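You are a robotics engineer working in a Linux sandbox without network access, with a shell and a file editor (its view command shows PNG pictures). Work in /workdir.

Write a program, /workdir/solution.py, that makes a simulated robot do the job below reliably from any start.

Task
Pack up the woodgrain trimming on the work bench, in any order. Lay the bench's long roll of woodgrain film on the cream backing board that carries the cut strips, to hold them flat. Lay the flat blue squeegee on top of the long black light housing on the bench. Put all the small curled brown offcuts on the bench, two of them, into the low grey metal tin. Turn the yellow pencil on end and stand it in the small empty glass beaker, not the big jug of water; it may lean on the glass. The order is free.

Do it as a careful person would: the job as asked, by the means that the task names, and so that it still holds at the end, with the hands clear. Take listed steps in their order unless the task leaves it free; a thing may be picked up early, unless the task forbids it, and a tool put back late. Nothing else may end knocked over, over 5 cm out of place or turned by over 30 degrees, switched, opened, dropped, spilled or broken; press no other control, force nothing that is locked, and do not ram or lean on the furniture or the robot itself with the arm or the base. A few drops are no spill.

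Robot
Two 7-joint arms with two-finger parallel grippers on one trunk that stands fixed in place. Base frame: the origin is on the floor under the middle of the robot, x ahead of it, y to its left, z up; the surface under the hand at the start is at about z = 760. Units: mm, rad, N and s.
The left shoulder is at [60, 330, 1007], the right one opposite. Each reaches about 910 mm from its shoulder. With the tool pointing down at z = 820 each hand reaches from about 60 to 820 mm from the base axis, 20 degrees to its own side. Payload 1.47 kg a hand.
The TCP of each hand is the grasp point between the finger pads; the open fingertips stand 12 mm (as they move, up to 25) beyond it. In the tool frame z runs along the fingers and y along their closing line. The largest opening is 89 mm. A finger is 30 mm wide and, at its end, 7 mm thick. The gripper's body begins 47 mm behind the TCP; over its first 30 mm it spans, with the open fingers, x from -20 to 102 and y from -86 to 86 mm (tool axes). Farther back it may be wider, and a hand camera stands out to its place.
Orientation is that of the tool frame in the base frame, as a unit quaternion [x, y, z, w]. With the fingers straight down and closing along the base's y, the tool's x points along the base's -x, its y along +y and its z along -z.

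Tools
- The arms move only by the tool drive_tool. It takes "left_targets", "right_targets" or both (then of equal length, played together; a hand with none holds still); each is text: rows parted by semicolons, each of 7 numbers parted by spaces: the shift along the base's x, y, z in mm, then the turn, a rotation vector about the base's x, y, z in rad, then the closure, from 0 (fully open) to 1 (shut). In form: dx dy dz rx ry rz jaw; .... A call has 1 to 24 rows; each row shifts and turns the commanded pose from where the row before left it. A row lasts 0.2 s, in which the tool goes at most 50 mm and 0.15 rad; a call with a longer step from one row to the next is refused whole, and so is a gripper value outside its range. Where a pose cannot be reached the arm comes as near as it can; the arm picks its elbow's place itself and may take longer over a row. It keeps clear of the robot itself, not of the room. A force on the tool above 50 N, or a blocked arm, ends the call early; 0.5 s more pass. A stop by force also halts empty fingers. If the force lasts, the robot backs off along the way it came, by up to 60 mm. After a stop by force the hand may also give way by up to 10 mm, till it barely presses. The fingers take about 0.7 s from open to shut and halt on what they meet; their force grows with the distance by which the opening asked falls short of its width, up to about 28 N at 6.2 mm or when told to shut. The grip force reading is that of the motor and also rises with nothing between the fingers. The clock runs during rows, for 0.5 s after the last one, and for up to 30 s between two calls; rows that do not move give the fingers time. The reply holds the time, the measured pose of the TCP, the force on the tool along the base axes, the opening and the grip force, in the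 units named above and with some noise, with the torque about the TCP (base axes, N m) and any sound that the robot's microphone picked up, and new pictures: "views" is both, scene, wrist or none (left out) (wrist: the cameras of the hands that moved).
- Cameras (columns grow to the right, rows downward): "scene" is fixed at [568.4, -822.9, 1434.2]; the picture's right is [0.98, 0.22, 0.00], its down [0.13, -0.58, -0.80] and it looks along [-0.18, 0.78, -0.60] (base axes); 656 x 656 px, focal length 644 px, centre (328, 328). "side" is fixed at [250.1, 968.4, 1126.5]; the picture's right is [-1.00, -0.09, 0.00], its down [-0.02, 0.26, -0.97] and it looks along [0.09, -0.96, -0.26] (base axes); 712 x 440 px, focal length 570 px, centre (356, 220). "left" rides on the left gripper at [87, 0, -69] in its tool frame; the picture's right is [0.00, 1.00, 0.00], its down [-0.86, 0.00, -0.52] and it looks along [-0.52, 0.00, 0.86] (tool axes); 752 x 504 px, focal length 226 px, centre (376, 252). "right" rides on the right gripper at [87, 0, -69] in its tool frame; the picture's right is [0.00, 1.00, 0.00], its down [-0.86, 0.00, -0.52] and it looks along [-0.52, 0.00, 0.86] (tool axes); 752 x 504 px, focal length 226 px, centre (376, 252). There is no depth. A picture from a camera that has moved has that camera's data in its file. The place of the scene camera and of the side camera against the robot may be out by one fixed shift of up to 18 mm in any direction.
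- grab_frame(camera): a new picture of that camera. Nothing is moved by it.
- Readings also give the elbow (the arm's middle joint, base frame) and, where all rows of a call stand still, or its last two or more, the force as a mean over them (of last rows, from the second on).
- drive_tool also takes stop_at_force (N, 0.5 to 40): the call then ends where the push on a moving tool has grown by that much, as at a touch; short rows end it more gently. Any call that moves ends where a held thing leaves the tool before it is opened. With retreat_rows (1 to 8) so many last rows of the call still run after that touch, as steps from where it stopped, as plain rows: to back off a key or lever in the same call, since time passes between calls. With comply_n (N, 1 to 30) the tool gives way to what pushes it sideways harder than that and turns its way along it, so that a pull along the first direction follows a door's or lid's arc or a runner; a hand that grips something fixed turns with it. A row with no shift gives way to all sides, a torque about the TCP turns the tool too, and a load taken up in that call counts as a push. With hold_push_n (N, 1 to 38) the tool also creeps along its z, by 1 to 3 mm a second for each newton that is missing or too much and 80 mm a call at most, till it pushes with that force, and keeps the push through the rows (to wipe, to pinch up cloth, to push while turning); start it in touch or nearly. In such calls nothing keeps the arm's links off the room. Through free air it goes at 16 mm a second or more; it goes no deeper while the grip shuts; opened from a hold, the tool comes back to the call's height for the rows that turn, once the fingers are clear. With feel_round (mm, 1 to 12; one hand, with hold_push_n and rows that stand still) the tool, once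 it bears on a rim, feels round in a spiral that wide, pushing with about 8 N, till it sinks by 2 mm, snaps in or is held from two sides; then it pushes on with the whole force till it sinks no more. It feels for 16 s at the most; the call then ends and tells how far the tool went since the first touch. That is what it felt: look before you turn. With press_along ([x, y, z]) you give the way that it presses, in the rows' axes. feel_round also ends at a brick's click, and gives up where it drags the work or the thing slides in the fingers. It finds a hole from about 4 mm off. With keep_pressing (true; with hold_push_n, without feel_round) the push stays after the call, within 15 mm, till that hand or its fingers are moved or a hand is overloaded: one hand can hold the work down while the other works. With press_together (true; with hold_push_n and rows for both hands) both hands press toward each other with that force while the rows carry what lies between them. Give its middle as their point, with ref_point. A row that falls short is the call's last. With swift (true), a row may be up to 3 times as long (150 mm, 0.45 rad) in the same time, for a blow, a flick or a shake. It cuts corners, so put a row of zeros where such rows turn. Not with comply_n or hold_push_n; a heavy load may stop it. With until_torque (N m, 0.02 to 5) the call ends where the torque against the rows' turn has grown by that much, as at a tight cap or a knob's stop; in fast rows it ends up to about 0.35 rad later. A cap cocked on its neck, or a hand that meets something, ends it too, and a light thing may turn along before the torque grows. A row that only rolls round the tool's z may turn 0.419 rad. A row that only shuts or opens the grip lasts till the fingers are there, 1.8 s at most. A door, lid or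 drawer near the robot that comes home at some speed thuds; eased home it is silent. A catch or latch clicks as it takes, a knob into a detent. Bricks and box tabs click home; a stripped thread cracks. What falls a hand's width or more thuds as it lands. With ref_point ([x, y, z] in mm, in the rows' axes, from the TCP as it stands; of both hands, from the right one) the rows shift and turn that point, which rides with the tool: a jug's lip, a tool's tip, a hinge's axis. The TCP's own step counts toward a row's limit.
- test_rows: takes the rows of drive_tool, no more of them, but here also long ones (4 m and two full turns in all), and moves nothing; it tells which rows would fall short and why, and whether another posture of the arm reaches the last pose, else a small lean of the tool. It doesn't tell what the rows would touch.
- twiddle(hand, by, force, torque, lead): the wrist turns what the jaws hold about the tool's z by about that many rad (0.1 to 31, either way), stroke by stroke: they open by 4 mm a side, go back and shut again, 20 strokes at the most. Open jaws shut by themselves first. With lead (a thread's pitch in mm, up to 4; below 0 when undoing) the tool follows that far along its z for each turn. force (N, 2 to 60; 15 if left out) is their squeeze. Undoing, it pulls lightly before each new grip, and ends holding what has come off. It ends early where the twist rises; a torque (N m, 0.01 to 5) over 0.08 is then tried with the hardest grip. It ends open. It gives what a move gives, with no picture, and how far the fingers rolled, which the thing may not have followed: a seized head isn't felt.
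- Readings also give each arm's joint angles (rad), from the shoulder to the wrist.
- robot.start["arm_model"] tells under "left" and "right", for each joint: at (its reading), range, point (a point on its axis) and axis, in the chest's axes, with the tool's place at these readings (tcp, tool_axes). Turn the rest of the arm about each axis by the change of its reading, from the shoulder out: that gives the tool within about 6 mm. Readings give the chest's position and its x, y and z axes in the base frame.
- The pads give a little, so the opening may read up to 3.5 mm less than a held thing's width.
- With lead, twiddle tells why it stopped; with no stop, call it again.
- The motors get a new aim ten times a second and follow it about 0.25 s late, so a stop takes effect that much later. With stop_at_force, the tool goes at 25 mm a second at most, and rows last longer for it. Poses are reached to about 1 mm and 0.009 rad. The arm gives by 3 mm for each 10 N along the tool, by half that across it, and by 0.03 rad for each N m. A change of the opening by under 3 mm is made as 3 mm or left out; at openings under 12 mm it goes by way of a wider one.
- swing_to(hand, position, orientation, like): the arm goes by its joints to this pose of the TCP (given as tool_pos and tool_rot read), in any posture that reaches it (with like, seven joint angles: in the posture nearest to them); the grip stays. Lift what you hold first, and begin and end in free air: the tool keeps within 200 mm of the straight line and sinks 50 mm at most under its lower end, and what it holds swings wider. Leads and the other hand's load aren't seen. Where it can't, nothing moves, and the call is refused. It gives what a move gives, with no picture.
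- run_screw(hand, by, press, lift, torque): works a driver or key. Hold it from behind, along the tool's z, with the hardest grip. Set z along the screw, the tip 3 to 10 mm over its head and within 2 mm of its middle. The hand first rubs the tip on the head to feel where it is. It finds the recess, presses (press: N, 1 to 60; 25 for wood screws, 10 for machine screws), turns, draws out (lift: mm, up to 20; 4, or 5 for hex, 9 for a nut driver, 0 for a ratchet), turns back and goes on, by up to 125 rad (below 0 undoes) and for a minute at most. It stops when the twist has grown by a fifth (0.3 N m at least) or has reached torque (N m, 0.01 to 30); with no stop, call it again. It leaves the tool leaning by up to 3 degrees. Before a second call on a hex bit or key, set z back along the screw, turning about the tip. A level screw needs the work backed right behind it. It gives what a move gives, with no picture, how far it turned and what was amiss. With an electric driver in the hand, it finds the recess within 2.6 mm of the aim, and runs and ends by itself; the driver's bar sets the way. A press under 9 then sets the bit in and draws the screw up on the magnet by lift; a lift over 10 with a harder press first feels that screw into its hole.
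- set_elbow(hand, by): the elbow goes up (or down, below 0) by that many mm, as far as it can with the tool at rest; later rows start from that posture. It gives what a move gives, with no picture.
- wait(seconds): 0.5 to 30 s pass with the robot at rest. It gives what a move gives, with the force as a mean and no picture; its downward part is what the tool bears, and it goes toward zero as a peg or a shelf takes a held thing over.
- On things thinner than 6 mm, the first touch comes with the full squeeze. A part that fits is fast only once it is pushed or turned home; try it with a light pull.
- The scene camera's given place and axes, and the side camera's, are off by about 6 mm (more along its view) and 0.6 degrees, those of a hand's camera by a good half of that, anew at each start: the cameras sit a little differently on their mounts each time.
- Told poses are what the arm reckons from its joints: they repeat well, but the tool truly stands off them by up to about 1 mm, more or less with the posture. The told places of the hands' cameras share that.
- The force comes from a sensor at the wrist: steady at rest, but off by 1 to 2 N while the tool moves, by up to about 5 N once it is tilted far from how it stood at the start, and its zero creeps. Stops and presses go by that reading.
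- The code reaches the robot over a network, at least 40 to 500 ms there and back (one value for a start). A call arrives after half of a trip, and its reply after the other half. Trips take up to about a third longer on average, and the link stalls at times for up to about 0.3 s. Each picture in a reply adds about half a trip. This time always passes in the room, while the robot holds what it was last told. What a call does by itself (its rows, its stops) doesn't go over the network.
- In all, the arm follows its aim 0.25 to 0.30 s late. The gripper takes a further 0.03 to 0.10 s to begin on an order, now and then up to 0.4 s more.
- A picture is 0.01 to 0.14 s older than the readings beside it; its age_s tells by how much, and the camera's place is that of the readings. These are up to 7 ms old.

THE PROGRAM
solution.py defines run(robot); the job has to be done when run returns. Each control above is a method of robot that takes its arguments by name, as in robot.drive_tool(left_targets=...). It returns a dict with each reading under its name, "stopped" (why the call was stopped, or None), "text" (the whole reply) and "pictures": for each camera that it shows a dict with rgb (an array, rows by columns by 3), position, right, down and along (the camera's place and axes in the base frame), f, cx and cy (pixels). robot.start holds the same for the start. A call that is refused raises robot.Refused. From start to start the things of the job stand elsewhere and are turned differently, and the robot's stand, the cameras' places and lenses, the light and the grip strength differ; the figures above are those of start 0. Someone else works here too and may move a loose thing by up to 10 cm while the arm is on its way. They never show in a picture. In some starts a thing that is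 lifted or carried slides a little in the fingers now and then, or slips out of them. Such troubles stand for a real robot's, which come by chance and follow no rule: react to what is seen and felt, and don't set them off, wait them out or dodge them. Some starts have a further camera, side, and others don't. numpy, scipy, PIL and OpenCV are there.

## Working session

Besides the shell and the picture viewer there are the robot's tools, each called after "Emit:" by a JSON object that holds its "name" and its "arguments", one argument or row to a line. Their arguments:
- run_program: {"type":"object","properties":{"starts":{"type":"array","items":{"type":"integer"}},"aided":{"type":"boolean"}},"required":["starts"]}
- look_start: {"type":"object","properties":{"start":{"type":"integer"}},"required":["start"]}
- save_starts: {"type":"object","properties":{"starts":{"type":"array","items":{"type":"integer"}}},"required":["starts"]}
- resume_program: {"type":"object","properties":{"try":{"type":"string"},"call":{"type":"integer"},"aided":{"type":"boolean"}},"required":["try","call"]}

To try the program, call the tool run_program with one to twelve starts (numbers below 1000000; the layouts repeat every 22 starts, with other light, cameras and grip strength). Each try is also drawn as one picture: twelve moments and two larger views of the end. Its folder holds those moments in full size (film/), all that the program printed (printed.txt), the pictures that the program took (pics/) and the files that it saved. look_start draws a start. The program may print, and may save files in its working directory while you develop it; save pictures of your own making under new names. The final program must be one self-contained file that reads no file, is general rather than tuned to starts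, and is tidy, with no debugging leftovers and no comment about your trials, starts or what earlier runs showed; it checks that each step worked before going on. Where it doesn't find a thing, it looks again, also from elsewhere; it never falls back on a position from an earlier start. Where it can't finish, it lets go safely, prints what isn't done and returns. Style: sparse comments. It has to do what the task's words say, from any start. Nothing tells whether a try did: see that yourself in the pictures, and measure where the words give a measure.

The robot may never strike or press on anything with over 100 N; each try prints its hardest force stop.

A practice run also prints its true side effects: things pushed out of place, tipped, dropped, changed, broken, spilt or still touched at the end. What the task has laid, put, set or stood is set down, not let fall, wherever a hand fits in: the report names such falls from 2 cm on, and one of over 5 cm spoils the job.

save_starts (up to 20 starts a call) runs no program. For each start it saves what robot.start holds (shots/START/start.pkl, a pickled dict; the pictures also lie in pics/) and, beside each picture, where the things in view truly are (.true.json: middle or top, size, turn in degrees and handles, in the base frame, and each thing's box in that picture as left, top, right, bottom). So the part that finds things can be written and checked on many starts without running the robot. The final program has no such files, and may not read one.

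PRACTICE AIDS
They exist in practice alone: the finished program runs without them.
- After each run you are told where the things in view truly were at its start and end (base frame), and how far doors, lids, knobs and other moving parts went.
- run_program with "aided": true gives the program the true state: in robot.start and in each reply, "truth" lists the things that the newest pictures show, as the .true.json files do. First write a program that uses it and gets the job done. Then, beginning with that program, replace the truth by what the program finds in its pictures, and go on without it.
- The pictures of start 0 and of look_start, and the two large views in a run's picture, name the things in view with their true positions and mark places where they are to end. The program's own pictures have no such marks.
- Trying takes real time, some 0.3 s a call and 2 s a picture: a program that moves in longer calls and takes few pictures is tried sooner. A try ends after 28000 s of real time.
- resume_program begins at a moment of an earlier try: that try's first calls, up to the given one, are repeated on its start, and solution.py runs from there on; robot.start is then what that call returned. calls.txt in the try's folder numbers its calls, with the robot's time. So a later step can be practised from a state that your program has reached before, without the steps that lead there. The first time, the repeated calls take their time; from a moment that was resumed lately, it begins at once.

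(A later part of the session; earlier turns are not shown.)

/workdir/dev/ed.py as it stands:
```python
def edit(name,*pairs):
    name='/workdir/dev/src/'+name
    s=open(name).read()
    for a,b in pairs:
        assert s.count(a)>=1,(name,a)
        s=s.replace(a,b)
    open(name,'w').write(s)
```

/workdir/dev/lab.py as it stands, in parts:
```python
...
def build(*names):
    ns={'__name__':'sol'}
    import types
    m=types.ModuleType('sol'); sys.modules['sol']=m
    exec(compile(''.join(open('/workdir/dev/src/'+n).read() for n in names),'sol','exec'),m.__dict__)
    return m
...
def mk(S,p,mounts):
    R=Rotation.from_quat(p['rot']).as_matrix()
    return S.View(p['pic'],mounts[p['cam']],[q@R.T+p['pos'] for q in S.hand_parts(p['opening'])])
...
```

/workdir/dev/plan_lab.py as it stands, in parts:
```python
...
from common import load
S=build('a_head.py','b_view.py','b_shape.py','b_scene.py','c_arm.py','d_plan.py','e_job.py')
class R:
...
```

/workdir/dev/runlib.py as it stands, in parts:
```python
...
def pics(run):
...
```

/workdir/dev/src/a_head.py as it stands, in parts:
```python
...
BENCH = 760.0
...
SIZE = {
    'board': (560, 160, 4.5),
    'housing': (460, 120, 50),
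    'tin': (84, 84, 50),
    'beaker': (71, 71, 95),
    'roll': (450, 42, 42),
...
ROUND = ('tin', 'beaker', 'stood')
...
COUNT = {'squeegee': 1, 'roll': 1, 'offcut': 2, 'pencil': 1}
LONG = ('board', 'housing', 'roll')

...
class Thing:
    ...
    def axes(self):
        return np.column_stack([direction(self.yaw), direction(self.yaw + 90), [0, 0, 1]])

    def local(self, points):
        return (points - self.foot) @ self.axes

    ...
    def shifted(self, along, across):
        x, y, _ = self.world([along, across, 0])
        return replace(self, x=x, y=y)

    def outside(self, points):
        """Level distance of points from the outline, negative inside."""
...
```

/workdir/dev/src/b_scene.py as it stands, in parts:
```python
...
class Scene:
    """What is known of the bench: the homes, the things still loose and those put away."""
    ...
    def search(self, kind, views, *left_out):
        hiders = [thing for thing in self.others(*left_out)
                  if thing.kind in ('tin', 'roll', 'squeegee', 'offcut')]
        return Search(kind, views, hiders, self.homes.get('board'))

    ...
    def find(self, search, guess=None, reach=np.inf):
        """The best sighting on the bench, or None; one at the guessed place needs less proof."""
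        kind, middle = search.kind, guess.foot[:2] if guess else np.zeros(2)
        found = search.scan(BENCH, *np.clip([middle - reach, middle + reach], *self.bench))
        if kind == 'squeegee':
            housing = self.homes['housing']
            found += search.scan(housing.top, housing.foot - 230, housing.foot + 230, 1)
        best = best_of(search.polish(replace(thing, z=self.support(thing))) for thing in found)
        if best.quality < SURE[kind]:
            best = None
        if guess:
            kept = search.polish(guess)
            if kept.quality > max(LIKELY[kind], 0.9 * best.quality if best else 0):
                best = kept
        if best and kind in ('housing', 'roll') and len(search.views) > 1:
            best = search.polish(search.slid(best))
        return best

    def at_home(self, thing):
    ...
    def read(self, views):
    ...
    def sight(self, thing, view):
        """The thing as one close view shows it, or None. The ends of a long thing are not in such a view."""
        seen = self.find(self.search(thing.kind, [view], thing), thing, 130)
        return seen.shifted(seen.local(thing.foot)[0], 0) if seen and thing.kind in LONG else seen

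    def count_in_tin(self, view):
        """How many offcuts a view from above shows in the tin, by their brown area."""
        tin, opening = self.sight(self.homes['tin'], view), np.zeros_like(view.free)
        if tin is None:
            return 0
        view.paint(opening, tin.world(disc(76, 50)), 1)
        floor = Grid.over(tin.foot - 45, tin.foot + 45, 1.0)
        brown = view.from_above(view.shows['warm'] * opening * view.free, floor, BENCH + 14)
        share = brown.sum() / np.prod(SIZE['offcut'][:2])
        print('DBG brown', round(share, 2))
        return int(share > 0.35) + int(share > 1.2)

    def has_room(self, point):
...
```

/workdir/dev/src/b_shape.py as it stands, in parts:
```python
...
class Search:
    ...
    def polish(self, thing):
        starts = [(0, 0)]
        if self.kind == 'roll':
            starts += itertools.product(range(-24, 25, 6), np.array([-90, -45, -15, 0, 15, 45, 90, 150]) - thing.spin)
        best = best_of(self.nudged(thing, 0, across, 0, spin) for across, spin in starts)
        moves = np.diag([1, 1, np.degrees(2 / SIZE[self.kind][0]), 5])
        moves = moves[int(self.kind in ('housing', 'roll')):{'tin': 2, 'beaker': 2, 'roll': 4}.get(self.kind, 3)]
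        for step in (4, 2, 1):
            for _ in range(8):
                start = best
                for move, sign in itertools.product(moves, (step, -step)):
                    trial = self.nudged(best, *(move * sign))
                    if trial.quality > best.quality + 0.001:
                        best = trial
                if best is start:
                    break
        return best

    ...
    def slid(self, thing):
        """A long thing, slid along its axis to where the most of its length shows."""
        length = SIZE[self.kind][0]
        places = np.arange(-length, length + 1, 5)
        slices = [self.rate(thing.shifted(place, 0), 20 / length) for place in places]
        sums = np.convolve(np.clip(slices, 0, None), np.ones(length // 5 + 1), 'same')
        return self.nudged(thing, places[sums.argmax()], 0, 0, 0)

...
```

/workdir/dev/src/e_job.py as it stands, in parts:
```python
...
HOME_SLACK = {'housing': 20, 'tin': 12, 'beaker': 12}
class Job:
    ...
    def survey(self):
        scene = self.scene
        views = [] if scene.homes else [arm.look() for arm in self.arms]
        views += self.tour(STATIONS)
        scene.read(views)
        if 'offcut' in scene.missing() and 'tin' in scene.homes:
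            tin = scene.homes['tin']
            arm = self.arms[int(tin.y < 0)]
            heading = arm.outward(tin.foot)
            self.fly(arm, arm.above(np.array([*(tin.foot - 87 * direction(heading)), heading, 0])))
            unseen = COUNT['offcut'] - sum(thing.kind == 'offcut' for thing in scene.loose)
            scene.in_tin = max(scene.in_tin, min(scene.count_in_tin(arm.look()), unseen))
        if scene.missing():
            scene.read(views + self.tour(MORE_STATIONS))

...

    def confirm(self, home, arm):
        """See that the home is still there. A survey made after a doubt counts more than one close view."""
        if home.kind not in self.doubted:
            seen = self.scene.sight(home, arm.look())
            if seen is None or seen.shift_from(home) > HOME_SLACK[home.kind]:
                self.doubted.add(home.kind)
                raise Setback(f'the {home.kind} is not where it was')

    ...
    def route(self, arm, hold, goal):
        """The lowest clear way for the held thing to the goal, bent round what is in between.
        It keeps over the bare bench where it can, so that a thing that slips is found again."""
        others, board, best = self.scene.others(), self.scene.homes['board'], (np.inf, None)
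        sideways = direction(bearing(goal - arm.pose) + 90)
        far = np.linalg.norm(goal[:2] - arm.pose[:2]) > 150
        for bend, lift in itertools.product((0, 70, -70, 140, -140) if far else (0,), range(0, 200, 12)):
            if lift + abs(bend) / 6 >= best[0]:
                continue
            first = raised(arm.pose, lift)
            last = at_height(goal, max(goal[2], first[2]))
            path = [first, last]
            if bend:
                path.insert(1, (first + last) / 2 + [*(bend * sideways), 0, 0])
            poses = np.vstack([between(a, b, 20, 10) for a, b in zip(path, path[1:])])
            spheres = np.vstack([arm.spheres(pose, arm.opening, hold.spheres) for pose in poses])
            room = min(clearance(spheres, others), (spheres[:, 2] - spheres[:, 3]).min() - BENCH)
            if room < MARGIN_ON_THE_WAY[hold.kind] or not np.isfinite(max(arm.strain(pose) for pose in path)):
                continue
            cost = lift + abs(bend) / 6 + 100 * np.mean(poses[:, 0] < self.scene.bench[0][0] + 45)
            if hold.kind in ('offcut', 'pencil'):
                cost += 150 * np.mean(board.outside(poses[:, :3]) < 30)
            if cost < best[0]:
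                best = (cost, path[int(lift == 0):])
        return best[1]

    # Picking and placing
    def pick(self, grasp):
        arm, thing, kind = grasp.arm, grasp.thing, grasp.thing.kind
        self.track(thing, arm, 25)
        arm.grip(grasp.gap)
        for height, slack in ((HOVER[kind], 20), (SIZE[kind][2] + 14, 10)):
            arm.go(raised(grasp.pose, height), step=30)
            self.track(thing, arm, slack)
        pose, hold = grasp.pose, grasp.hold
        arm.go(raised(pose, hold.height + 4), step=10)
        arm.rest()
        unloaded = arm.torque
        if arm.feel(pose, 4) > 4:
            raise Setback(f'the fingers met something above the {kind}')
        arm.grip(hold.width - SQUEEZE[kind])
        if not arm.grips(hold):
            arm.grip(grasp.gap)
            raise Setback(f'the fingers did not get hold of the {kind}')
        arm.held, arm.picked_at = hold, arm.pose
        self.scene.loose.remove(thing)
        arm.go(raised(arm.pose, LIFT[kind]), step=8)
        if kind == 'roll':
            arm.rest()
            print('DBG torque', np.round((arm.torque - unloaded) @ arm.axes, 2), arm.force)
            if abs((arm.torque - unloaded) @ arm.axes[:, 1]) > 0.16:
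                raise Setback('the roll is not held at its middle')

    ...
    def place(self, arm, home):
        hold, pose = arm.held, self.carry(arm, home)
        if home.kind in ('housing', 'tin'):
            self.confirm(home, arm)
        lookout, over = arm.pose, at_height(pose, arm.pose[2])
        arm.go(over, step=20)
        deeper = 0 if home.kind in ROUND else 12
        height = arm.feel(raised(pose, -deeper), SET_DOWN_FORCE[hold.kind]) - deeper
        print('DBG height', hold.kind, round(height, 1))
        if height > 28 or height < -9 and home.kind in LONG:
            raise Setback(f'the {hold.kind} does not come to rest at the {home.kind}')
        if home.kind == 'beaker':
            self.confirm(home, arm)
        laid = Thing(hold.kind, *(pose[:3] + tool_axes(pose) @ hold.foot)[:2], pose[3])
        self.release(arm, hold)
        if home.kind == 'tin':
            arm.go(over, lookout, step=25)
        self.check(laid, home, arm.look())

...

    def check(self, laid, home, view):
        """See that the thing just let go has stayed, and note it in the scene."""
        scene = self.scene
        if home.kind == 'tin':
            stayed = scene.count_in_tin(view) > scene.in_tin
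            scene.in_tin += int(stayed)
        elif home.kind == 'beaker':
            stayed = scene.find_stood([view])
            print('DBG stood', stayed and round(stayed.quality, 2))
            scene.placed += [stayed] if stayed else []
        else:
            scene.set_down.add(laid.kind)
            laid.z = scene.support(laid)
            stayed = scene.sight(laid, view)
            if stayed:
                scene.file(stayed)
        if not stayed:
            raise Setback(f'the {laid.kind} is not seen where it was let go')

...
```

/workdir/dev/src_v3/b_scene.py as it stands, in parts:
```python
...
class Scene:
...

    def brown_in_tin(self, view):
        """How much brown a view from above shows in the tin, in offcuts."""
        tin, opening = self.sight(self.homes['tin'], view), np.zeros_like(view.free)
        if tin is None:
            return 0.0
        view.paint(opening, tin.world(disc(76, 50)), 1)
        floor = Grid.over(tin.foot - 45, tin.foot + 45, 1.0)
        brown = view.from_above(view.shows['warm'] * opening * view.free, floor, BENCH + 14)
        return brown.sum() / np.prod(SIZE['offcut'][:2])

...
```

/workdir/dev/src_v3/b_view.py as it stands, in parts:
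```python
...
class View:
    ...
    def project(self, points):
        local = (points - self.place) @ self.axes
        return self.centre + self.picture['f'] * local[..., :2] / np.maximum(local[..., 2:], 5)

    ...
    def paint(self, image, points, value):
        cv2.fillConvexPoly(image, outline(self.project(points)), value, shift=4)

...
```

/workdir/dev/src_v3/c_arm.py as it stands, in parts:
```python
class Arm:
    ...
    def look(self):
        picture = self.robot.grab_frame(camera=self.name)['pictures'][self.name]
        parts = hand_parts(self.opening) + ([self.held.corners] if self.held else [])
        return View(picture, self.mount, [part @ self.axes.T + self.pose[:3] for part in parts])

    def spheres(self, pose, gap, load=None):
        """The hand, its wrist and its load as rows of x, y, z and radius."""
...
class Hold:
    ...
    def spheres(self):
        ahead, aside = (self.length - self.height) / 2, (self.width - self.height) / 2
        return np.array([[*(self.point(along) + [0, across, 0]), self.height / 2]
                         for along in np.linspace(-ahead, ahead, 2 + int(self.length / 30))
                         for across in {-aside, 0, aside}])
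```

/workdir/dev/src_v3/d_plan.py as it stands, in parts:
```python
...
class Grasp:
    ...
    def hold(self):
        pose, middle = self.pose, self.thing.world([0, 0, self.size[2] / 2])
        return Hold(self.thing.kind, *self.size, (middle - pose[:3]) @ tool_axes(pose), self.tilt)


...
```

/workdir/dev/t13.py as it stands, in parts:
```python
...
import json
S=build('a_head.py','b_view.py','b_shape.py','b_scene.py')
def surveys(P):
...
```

View /workdir/dev/m0.jpg

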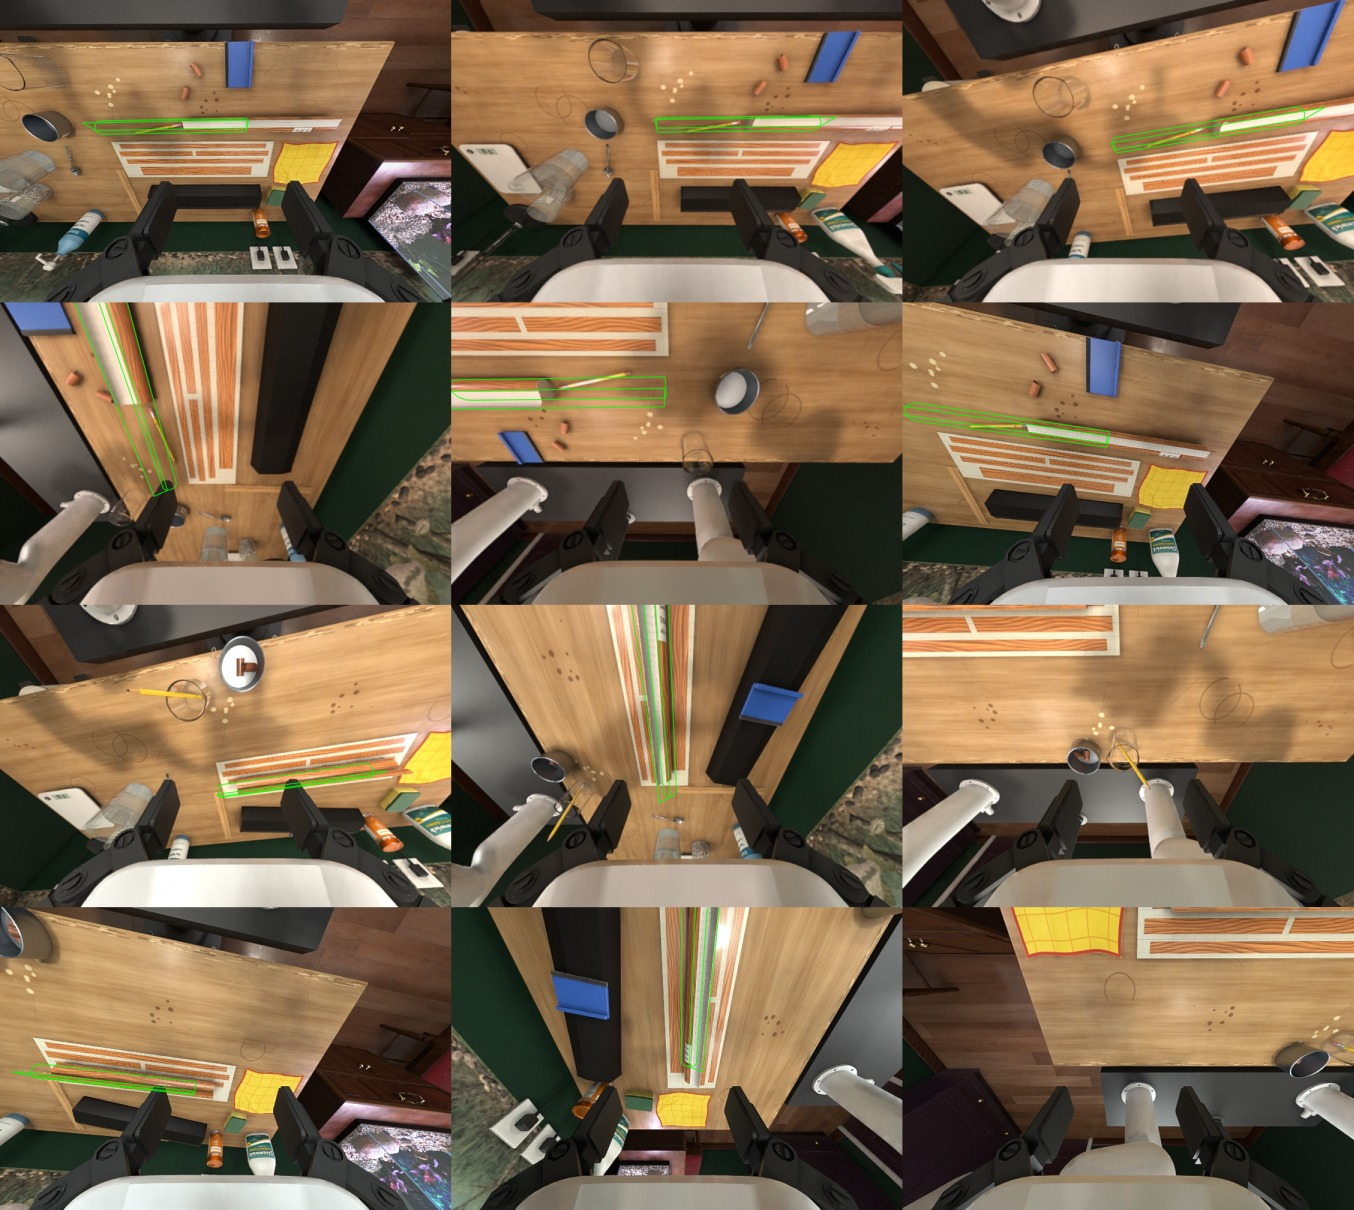

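```bash
cd /workdir/dev; cat > /tmp/e4.py <<'EOF'
import sys; sys.path.insert(0,'/workdir/dev')
from ed import edit
edit('b_scene.py',
("""        if best and kind in ('housing', 'roll') and len(search.views) > 1:
            best = search.polish(search.slid(best))
        return best
""","""        if best is None or kind not in LONG:
            return best
        # One close view does not show a long thing's ends, and the strips hide those of a roll on them.
        if len(search.views) == 1 or guess and min(guess.z, best.z) > BENCH:
            return best.shifted(best.local(guess.foot)[0], 0)
        return search.polish(search.slid(best))
"""),
("""        \"\"\"The thing as one close view shows it, or None. The ends of a long thing are not in such a view.\"\"\"
        seen = self.find(self.search(thing.kind, [view], thing), thing, 130)
        return seen.shifted(seen.local(thing.foot)[0], 0) if seen and thing.kind in LONG else seen
""","""        \"\"\"The thing as one close view shows it, or None.\"\"\"
        return self.find(self.search(thing.kind, [view], thing), thing, 130)
"""),
("""    def count_in_tin(self, view):
        \"\"\"How many offcuts a view from above shows in the tin, by their brown area.\"\"\"
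""","""    def brown_in_tin(self, view):
        \"\"\"How much brown a view from above shows in the tin, in outlines of an offcut.\"\"\"
"""),
("            return 0\n        view.paint(opening","            return 0.0\n        view.paint(opening"),
("""        share = brown.sum() / np.prod(SIZE['offcut'][:2])
        print('DBG brown', round(share, 2))
        return int(share > 0.35) + int(share > 1.2)
""","""        print('DBG brown', round(brown.sum() / np.prod(SIZE['offcut'][:2]), 2))
        return brown.sum() / np.prod(SIZE['offcut'][:2])
"""))
edit('a_head.py',("LONG = ('board', 'housing', 'roll')","LONG = ('housing', 'roll')"))
edit('b_shape.py',("int(self.kind in ('housing', 'roll')):","int(self.kind in LONG):"))
edit('e_job.py',
("""            unseen = COUNT['offcut'] - sum(thing.kind == 'offcut' for thing in scene.loose)
            scene.in_tin = max(scene.in_tin, min(scene.count_in_tin(arm.look()), unseen))
""","""            brown = scene.brown_in_tin(arm.look())
            unseen = COUNT['offcut'] - sum(thing.kind == 'offcut' for thing in scene.loose)
            scene.in_tin = max(scene.in_tin, min(int(brown > 0.35) + int(brown > 1.2), unseen))
"""),
("""    def confirm(self, home, arm):
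        \"\"\"See that the home is still there. A survey made after a doubt counts more than one close view.\"\"\"
        if home.kind not in self.doubted:
            seen = self.scene.sight(home, arm.look())
""","""    def confirm(self, home, view):
        \"\"\"See that the home is still there. A survey made after a doubt counts more than one close view.\"\"\"
        if home.kind in HOME_SLACK and home.kind not in self.doubted:
            seen = self.scene.sight(home, view)
"""),
("""        unloaded = arm.torque
""","""        force, torque = arm.force, arm.torque
"""),
("""            print('DBG torque', np.round((arm.torque - unloaded) @ arm.axes, 2), arm.force)
            if abs((arm.torque - unloaded) @ arm.axes[:, 1]) > 0.16:
""","""            weight, tipping = force[2] - arm.force[2], (arm.torque - torque) @ arm.axes[:, 1]
            print('DBG torque', round(weight, 2), round(tipping, 2))
            if weight < 2.8 or abs(tipping) > 0.16:
"""),
("""        if home.kind in ('housing', 'tin'):
            self.confirm(home, arm)
        lookout, over""","""        before = arm.look()
        self.confirm(home, before)
        lookout, over"""),
("height < -9 and home.kind in LONG:","height < -9 and home.kind not in ROUND:"),
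("            self.confirm(home, arm)\n        laid","            self.confirm(home, arm.look())\n        laid"),
("self.check(laid, home, arm.look())","self.check(laid, home, before, arm.look())"),
("    def check(self, laid, home, view):","    def check(self, laid, home, before, view):"),
("stayed = scene.count_in_tin(view) > scene.in_tin","stayed = scene.brown_in_tin(view) > scene.brown_in_tin(before) + 0.1"))
EOF
python /tmp/e4.py; sed -i 's/pre=\[i for i in range(idx\[-1\]+3).*/pre=([idx[0]-2,idx[0]-1] if idx[0] in (2,4) else [0,1])+idx/' t13.py; grep -n "pre=" t13.py
python t13.py 12_25 14_38 14_34 & 
python - <<'EOF'
from lab import *
S=build('a_head.py','b_view.py','b_shape.py','b_scene.py')
P=pics('14_28'); mounts={'left':np.zeros(6),'right':np.zeros(6)}; sc=S.Scene()
sc.read([mk(S,p,mounts) for p in P[2:10]]); b=sc.homes['beaker']
for i in range(10,30):
    v=mk(S,P[i],mounts); s=sc.sight(b,v)
    print(i,P[i]['t'],P[i]['cam'],np.round(P[i]['pos']),np.round(v.project(b.foot+[0,0,93])), s and (round(s.x),round(s.y),round(s.quality,2)))
EOF
wait
```

```text
23:            pre=([idx[0]-2,idx[0]-1] if idx[0] in (2,4) else [0,1])+idx
10 52.0 right [ 316.  318. 1020.] [881. 330.] None
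11 55.5 right [318. 322. 860.] [1772.  444.] None
12 57.1 right [318. 322. 815.] [2703.  569.] None
13 71.6 right [774.  79. 874.] [ 611. 1636.] None
14 81.6 right [772.  80. 908.] [ 547. 1294.] None
15 91.5 left [ 459.  170. 1019.] [ 1021. -4367.] None
16 96.3 left [458. 170. 921.] [  2941. -16426.] None
17 99.8 left [460. 170. 847.] [  3033. -14750.] None
18 129.9 left [599. 120. 926.] [  9234. -14652.] None
19 143.4 right [ 322.  216. 1020.] [412. 419.] (401, -267, np.float64(0.3))
20 147.3 right [323. 218. 857.] [426. 542.] None
21 148.7 right [323. 217. 817.] [431. 585.] None
22 162.1 right [ 416. -197.  887.] [357. 362.] None
23 175.7 right [ 416. -197.  887.] [356. 363.] (458, -250, np.float64(0.7))
24 186.6 left [ 408.  373. 1020.] [757. 337.] None
25 190.4 left [407. 374. 856.] [1013.  483.] None
26 191.8 left [408. 373. 818.] [1115.  551.] None
27 204.2 left [ 348. -136.  853.] [736. 278.] (461, -250, np.float64(0.38))
28 216.8 left [ 349. -136.  853.] [737. 282.] (462, -248, np.float64(0.35))
29 225.8 left [ 330.  290. 1040.] [-135.  178.] (470, -199, np.float64(0.32))
12_25 || ho -0,-0,0 q93 ro 2,1,1 q63 || ho -5,1,-0 q81 RO 12,-5,-0 q20 || ho -5,1,-0 q81 RO 12,-5,-0 q19
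14_38 || ho 2,-0,0 q93 ro -2,-1,-1 q70 || ho 2,-0,0 q81 ro -135,-2,0 q38 || ho 2,-0,0 q81 ro -135,-1,0 q30
14_34 || ho 1,2,0 q93 ro -7,-2,-0 q66 || ho -4,1,-0 q78 ro 90,18,0 q26
```

```bash
cd /workdir/dev; cat > /tmp/e5.py <<'EOF'
import sys; sys.path.insert(0,'/workdir/dev')
from ed import edit
edit('e_job.py',
("""                cost += 150 * np.mean(board.outside(poses[:, :3]) < 30)
""","""                cost += 150 * np.mean(board.outside(poses[:, :3]) < 30)
            if hold.kind == 'pencil':  # pass well above the beaker, which may no longer stand where it was seen
                low = spheres[spheres[:, 2] - spheres[:, 3] < beaker.top + 5, :3]
                cost += 120 * (beaker.outside(low) < 100).any()
"""),
("""        others, board, best = self.scene.others(), self.scene.homes['board'], (np.inf, None)
""","""        board, beaker = self.scene.homes['board'], self.scene.homes['beaker']
        others, best = self.scene.others(), (np.inf, None)
"""))
EOF
python /tmp/e5.py; sh mk.sh hooks.py; grep -B8 -A3 "slipped" ../runs/014_start31/trace.txt | sed 's/ F\[.*q\[[^]]*\]//' | cut -c1-200; grep "^# DBG read" ../runs/014_start31/trace.txt | head -2;  grep -B8 -A3 "slipped" ../runs/014_start32/trace.txt | sed 's/ F\[.*q\[[^]]*\]//' | cut -c1-200
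```

```text
1300 /workdir/solution.py
# DBG sight offcut (364,441,142 q72) shift 2.0
76 132.2 drive_tool left [364.0, 441.6, 808.0] h-38 t0 o43.5
77 133.3 wait 
78 135.5 drive_tool left [364.9, 441.4, 786.7] h-38 t-0 o43.5
79 136.3 drive_tool left [364.8, 441.1, 786.8] h-38 t-0 o16.4
80 137.8 drive_tool left [365.3, 441.3, 815.2] h-38 t-0 o16.4
81 137.8 test_rows left every row is in reach
82 139.8 drive_tool left [328.5, 281.6, 823.8] h-38 t0 o14.4 STOP stopped in row 7 (left hand): the held thing left the tool; the commanded pose is now the measured one
# Trying again: the offcut slipped out of the fingers.
83 141.8 drive_tool left [365.0, 441.7, 823.5] h-38 t-0 o14.4
84 145.1 drive_tool left [365.3, 440.6, 787.5] h-38 t-1 o14.4
85 145.9 drive_tool left [365.3, 440.7, 787.6] h-38 t-1 o24.4
# DBG read bo(549,70,270 q65) ho(775,27,72 q89) ti(276,-240,0 q91) be(296,-364,0 q57) sq(322,313,99 q89) ro(408,119,270 q52) pe(270,4,45 q83) of(364,441,142 q78) of(361,200,120 q74)
# DBG read bo(549,70,270 q63) ho(776,27,72 q79) ti(276,-240,0 q88) be(296,-364,0 q55) pe(271,5,45 q84) of(361,200,120 q66) of(330,327,52 q53) SQ(773,32,-19 q94) RO(550,70,-90 q25)
62 108.3 drive_tool left [409.9, 169.9, 847.6] h-90 t-0 o84.0
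63 108.3 grab_frame left pic17
# DBG sight roll (409,170,270 q65) shift 1.2
64 111.9 drive_tool left [409.9, 170.0, 837.3] h-89 t0 o84.0
65 113.0 wait 
66 116.9 drive_tool left [409.4, 169.7, 790.6] h-90 t-0 o84.0
67 118.3 drive_tool left [409.0, 169.6, 791.2] h-90 t-0 o43.6
68 120.0 drive_tool left [410.2, 170.0, 832.4] h-90 t-0 o34.4 STOP stopped in row 6 (left hand): the held thing left the tool; the commanded pose is now the measured one
# Trying again: the roll slipped out of the fingers.
69 121.2 drive_tool left [410.1, 169.8, 900.2] h-90 t-0 o34.4
70 122.7 drive_tool left [409.9, 169.5, 1019.9] h-90 t-0 o34.4
71 123.9 drive_tool left [409.9, 169.6, 1019.7] h-90 t-0 o88.8
```

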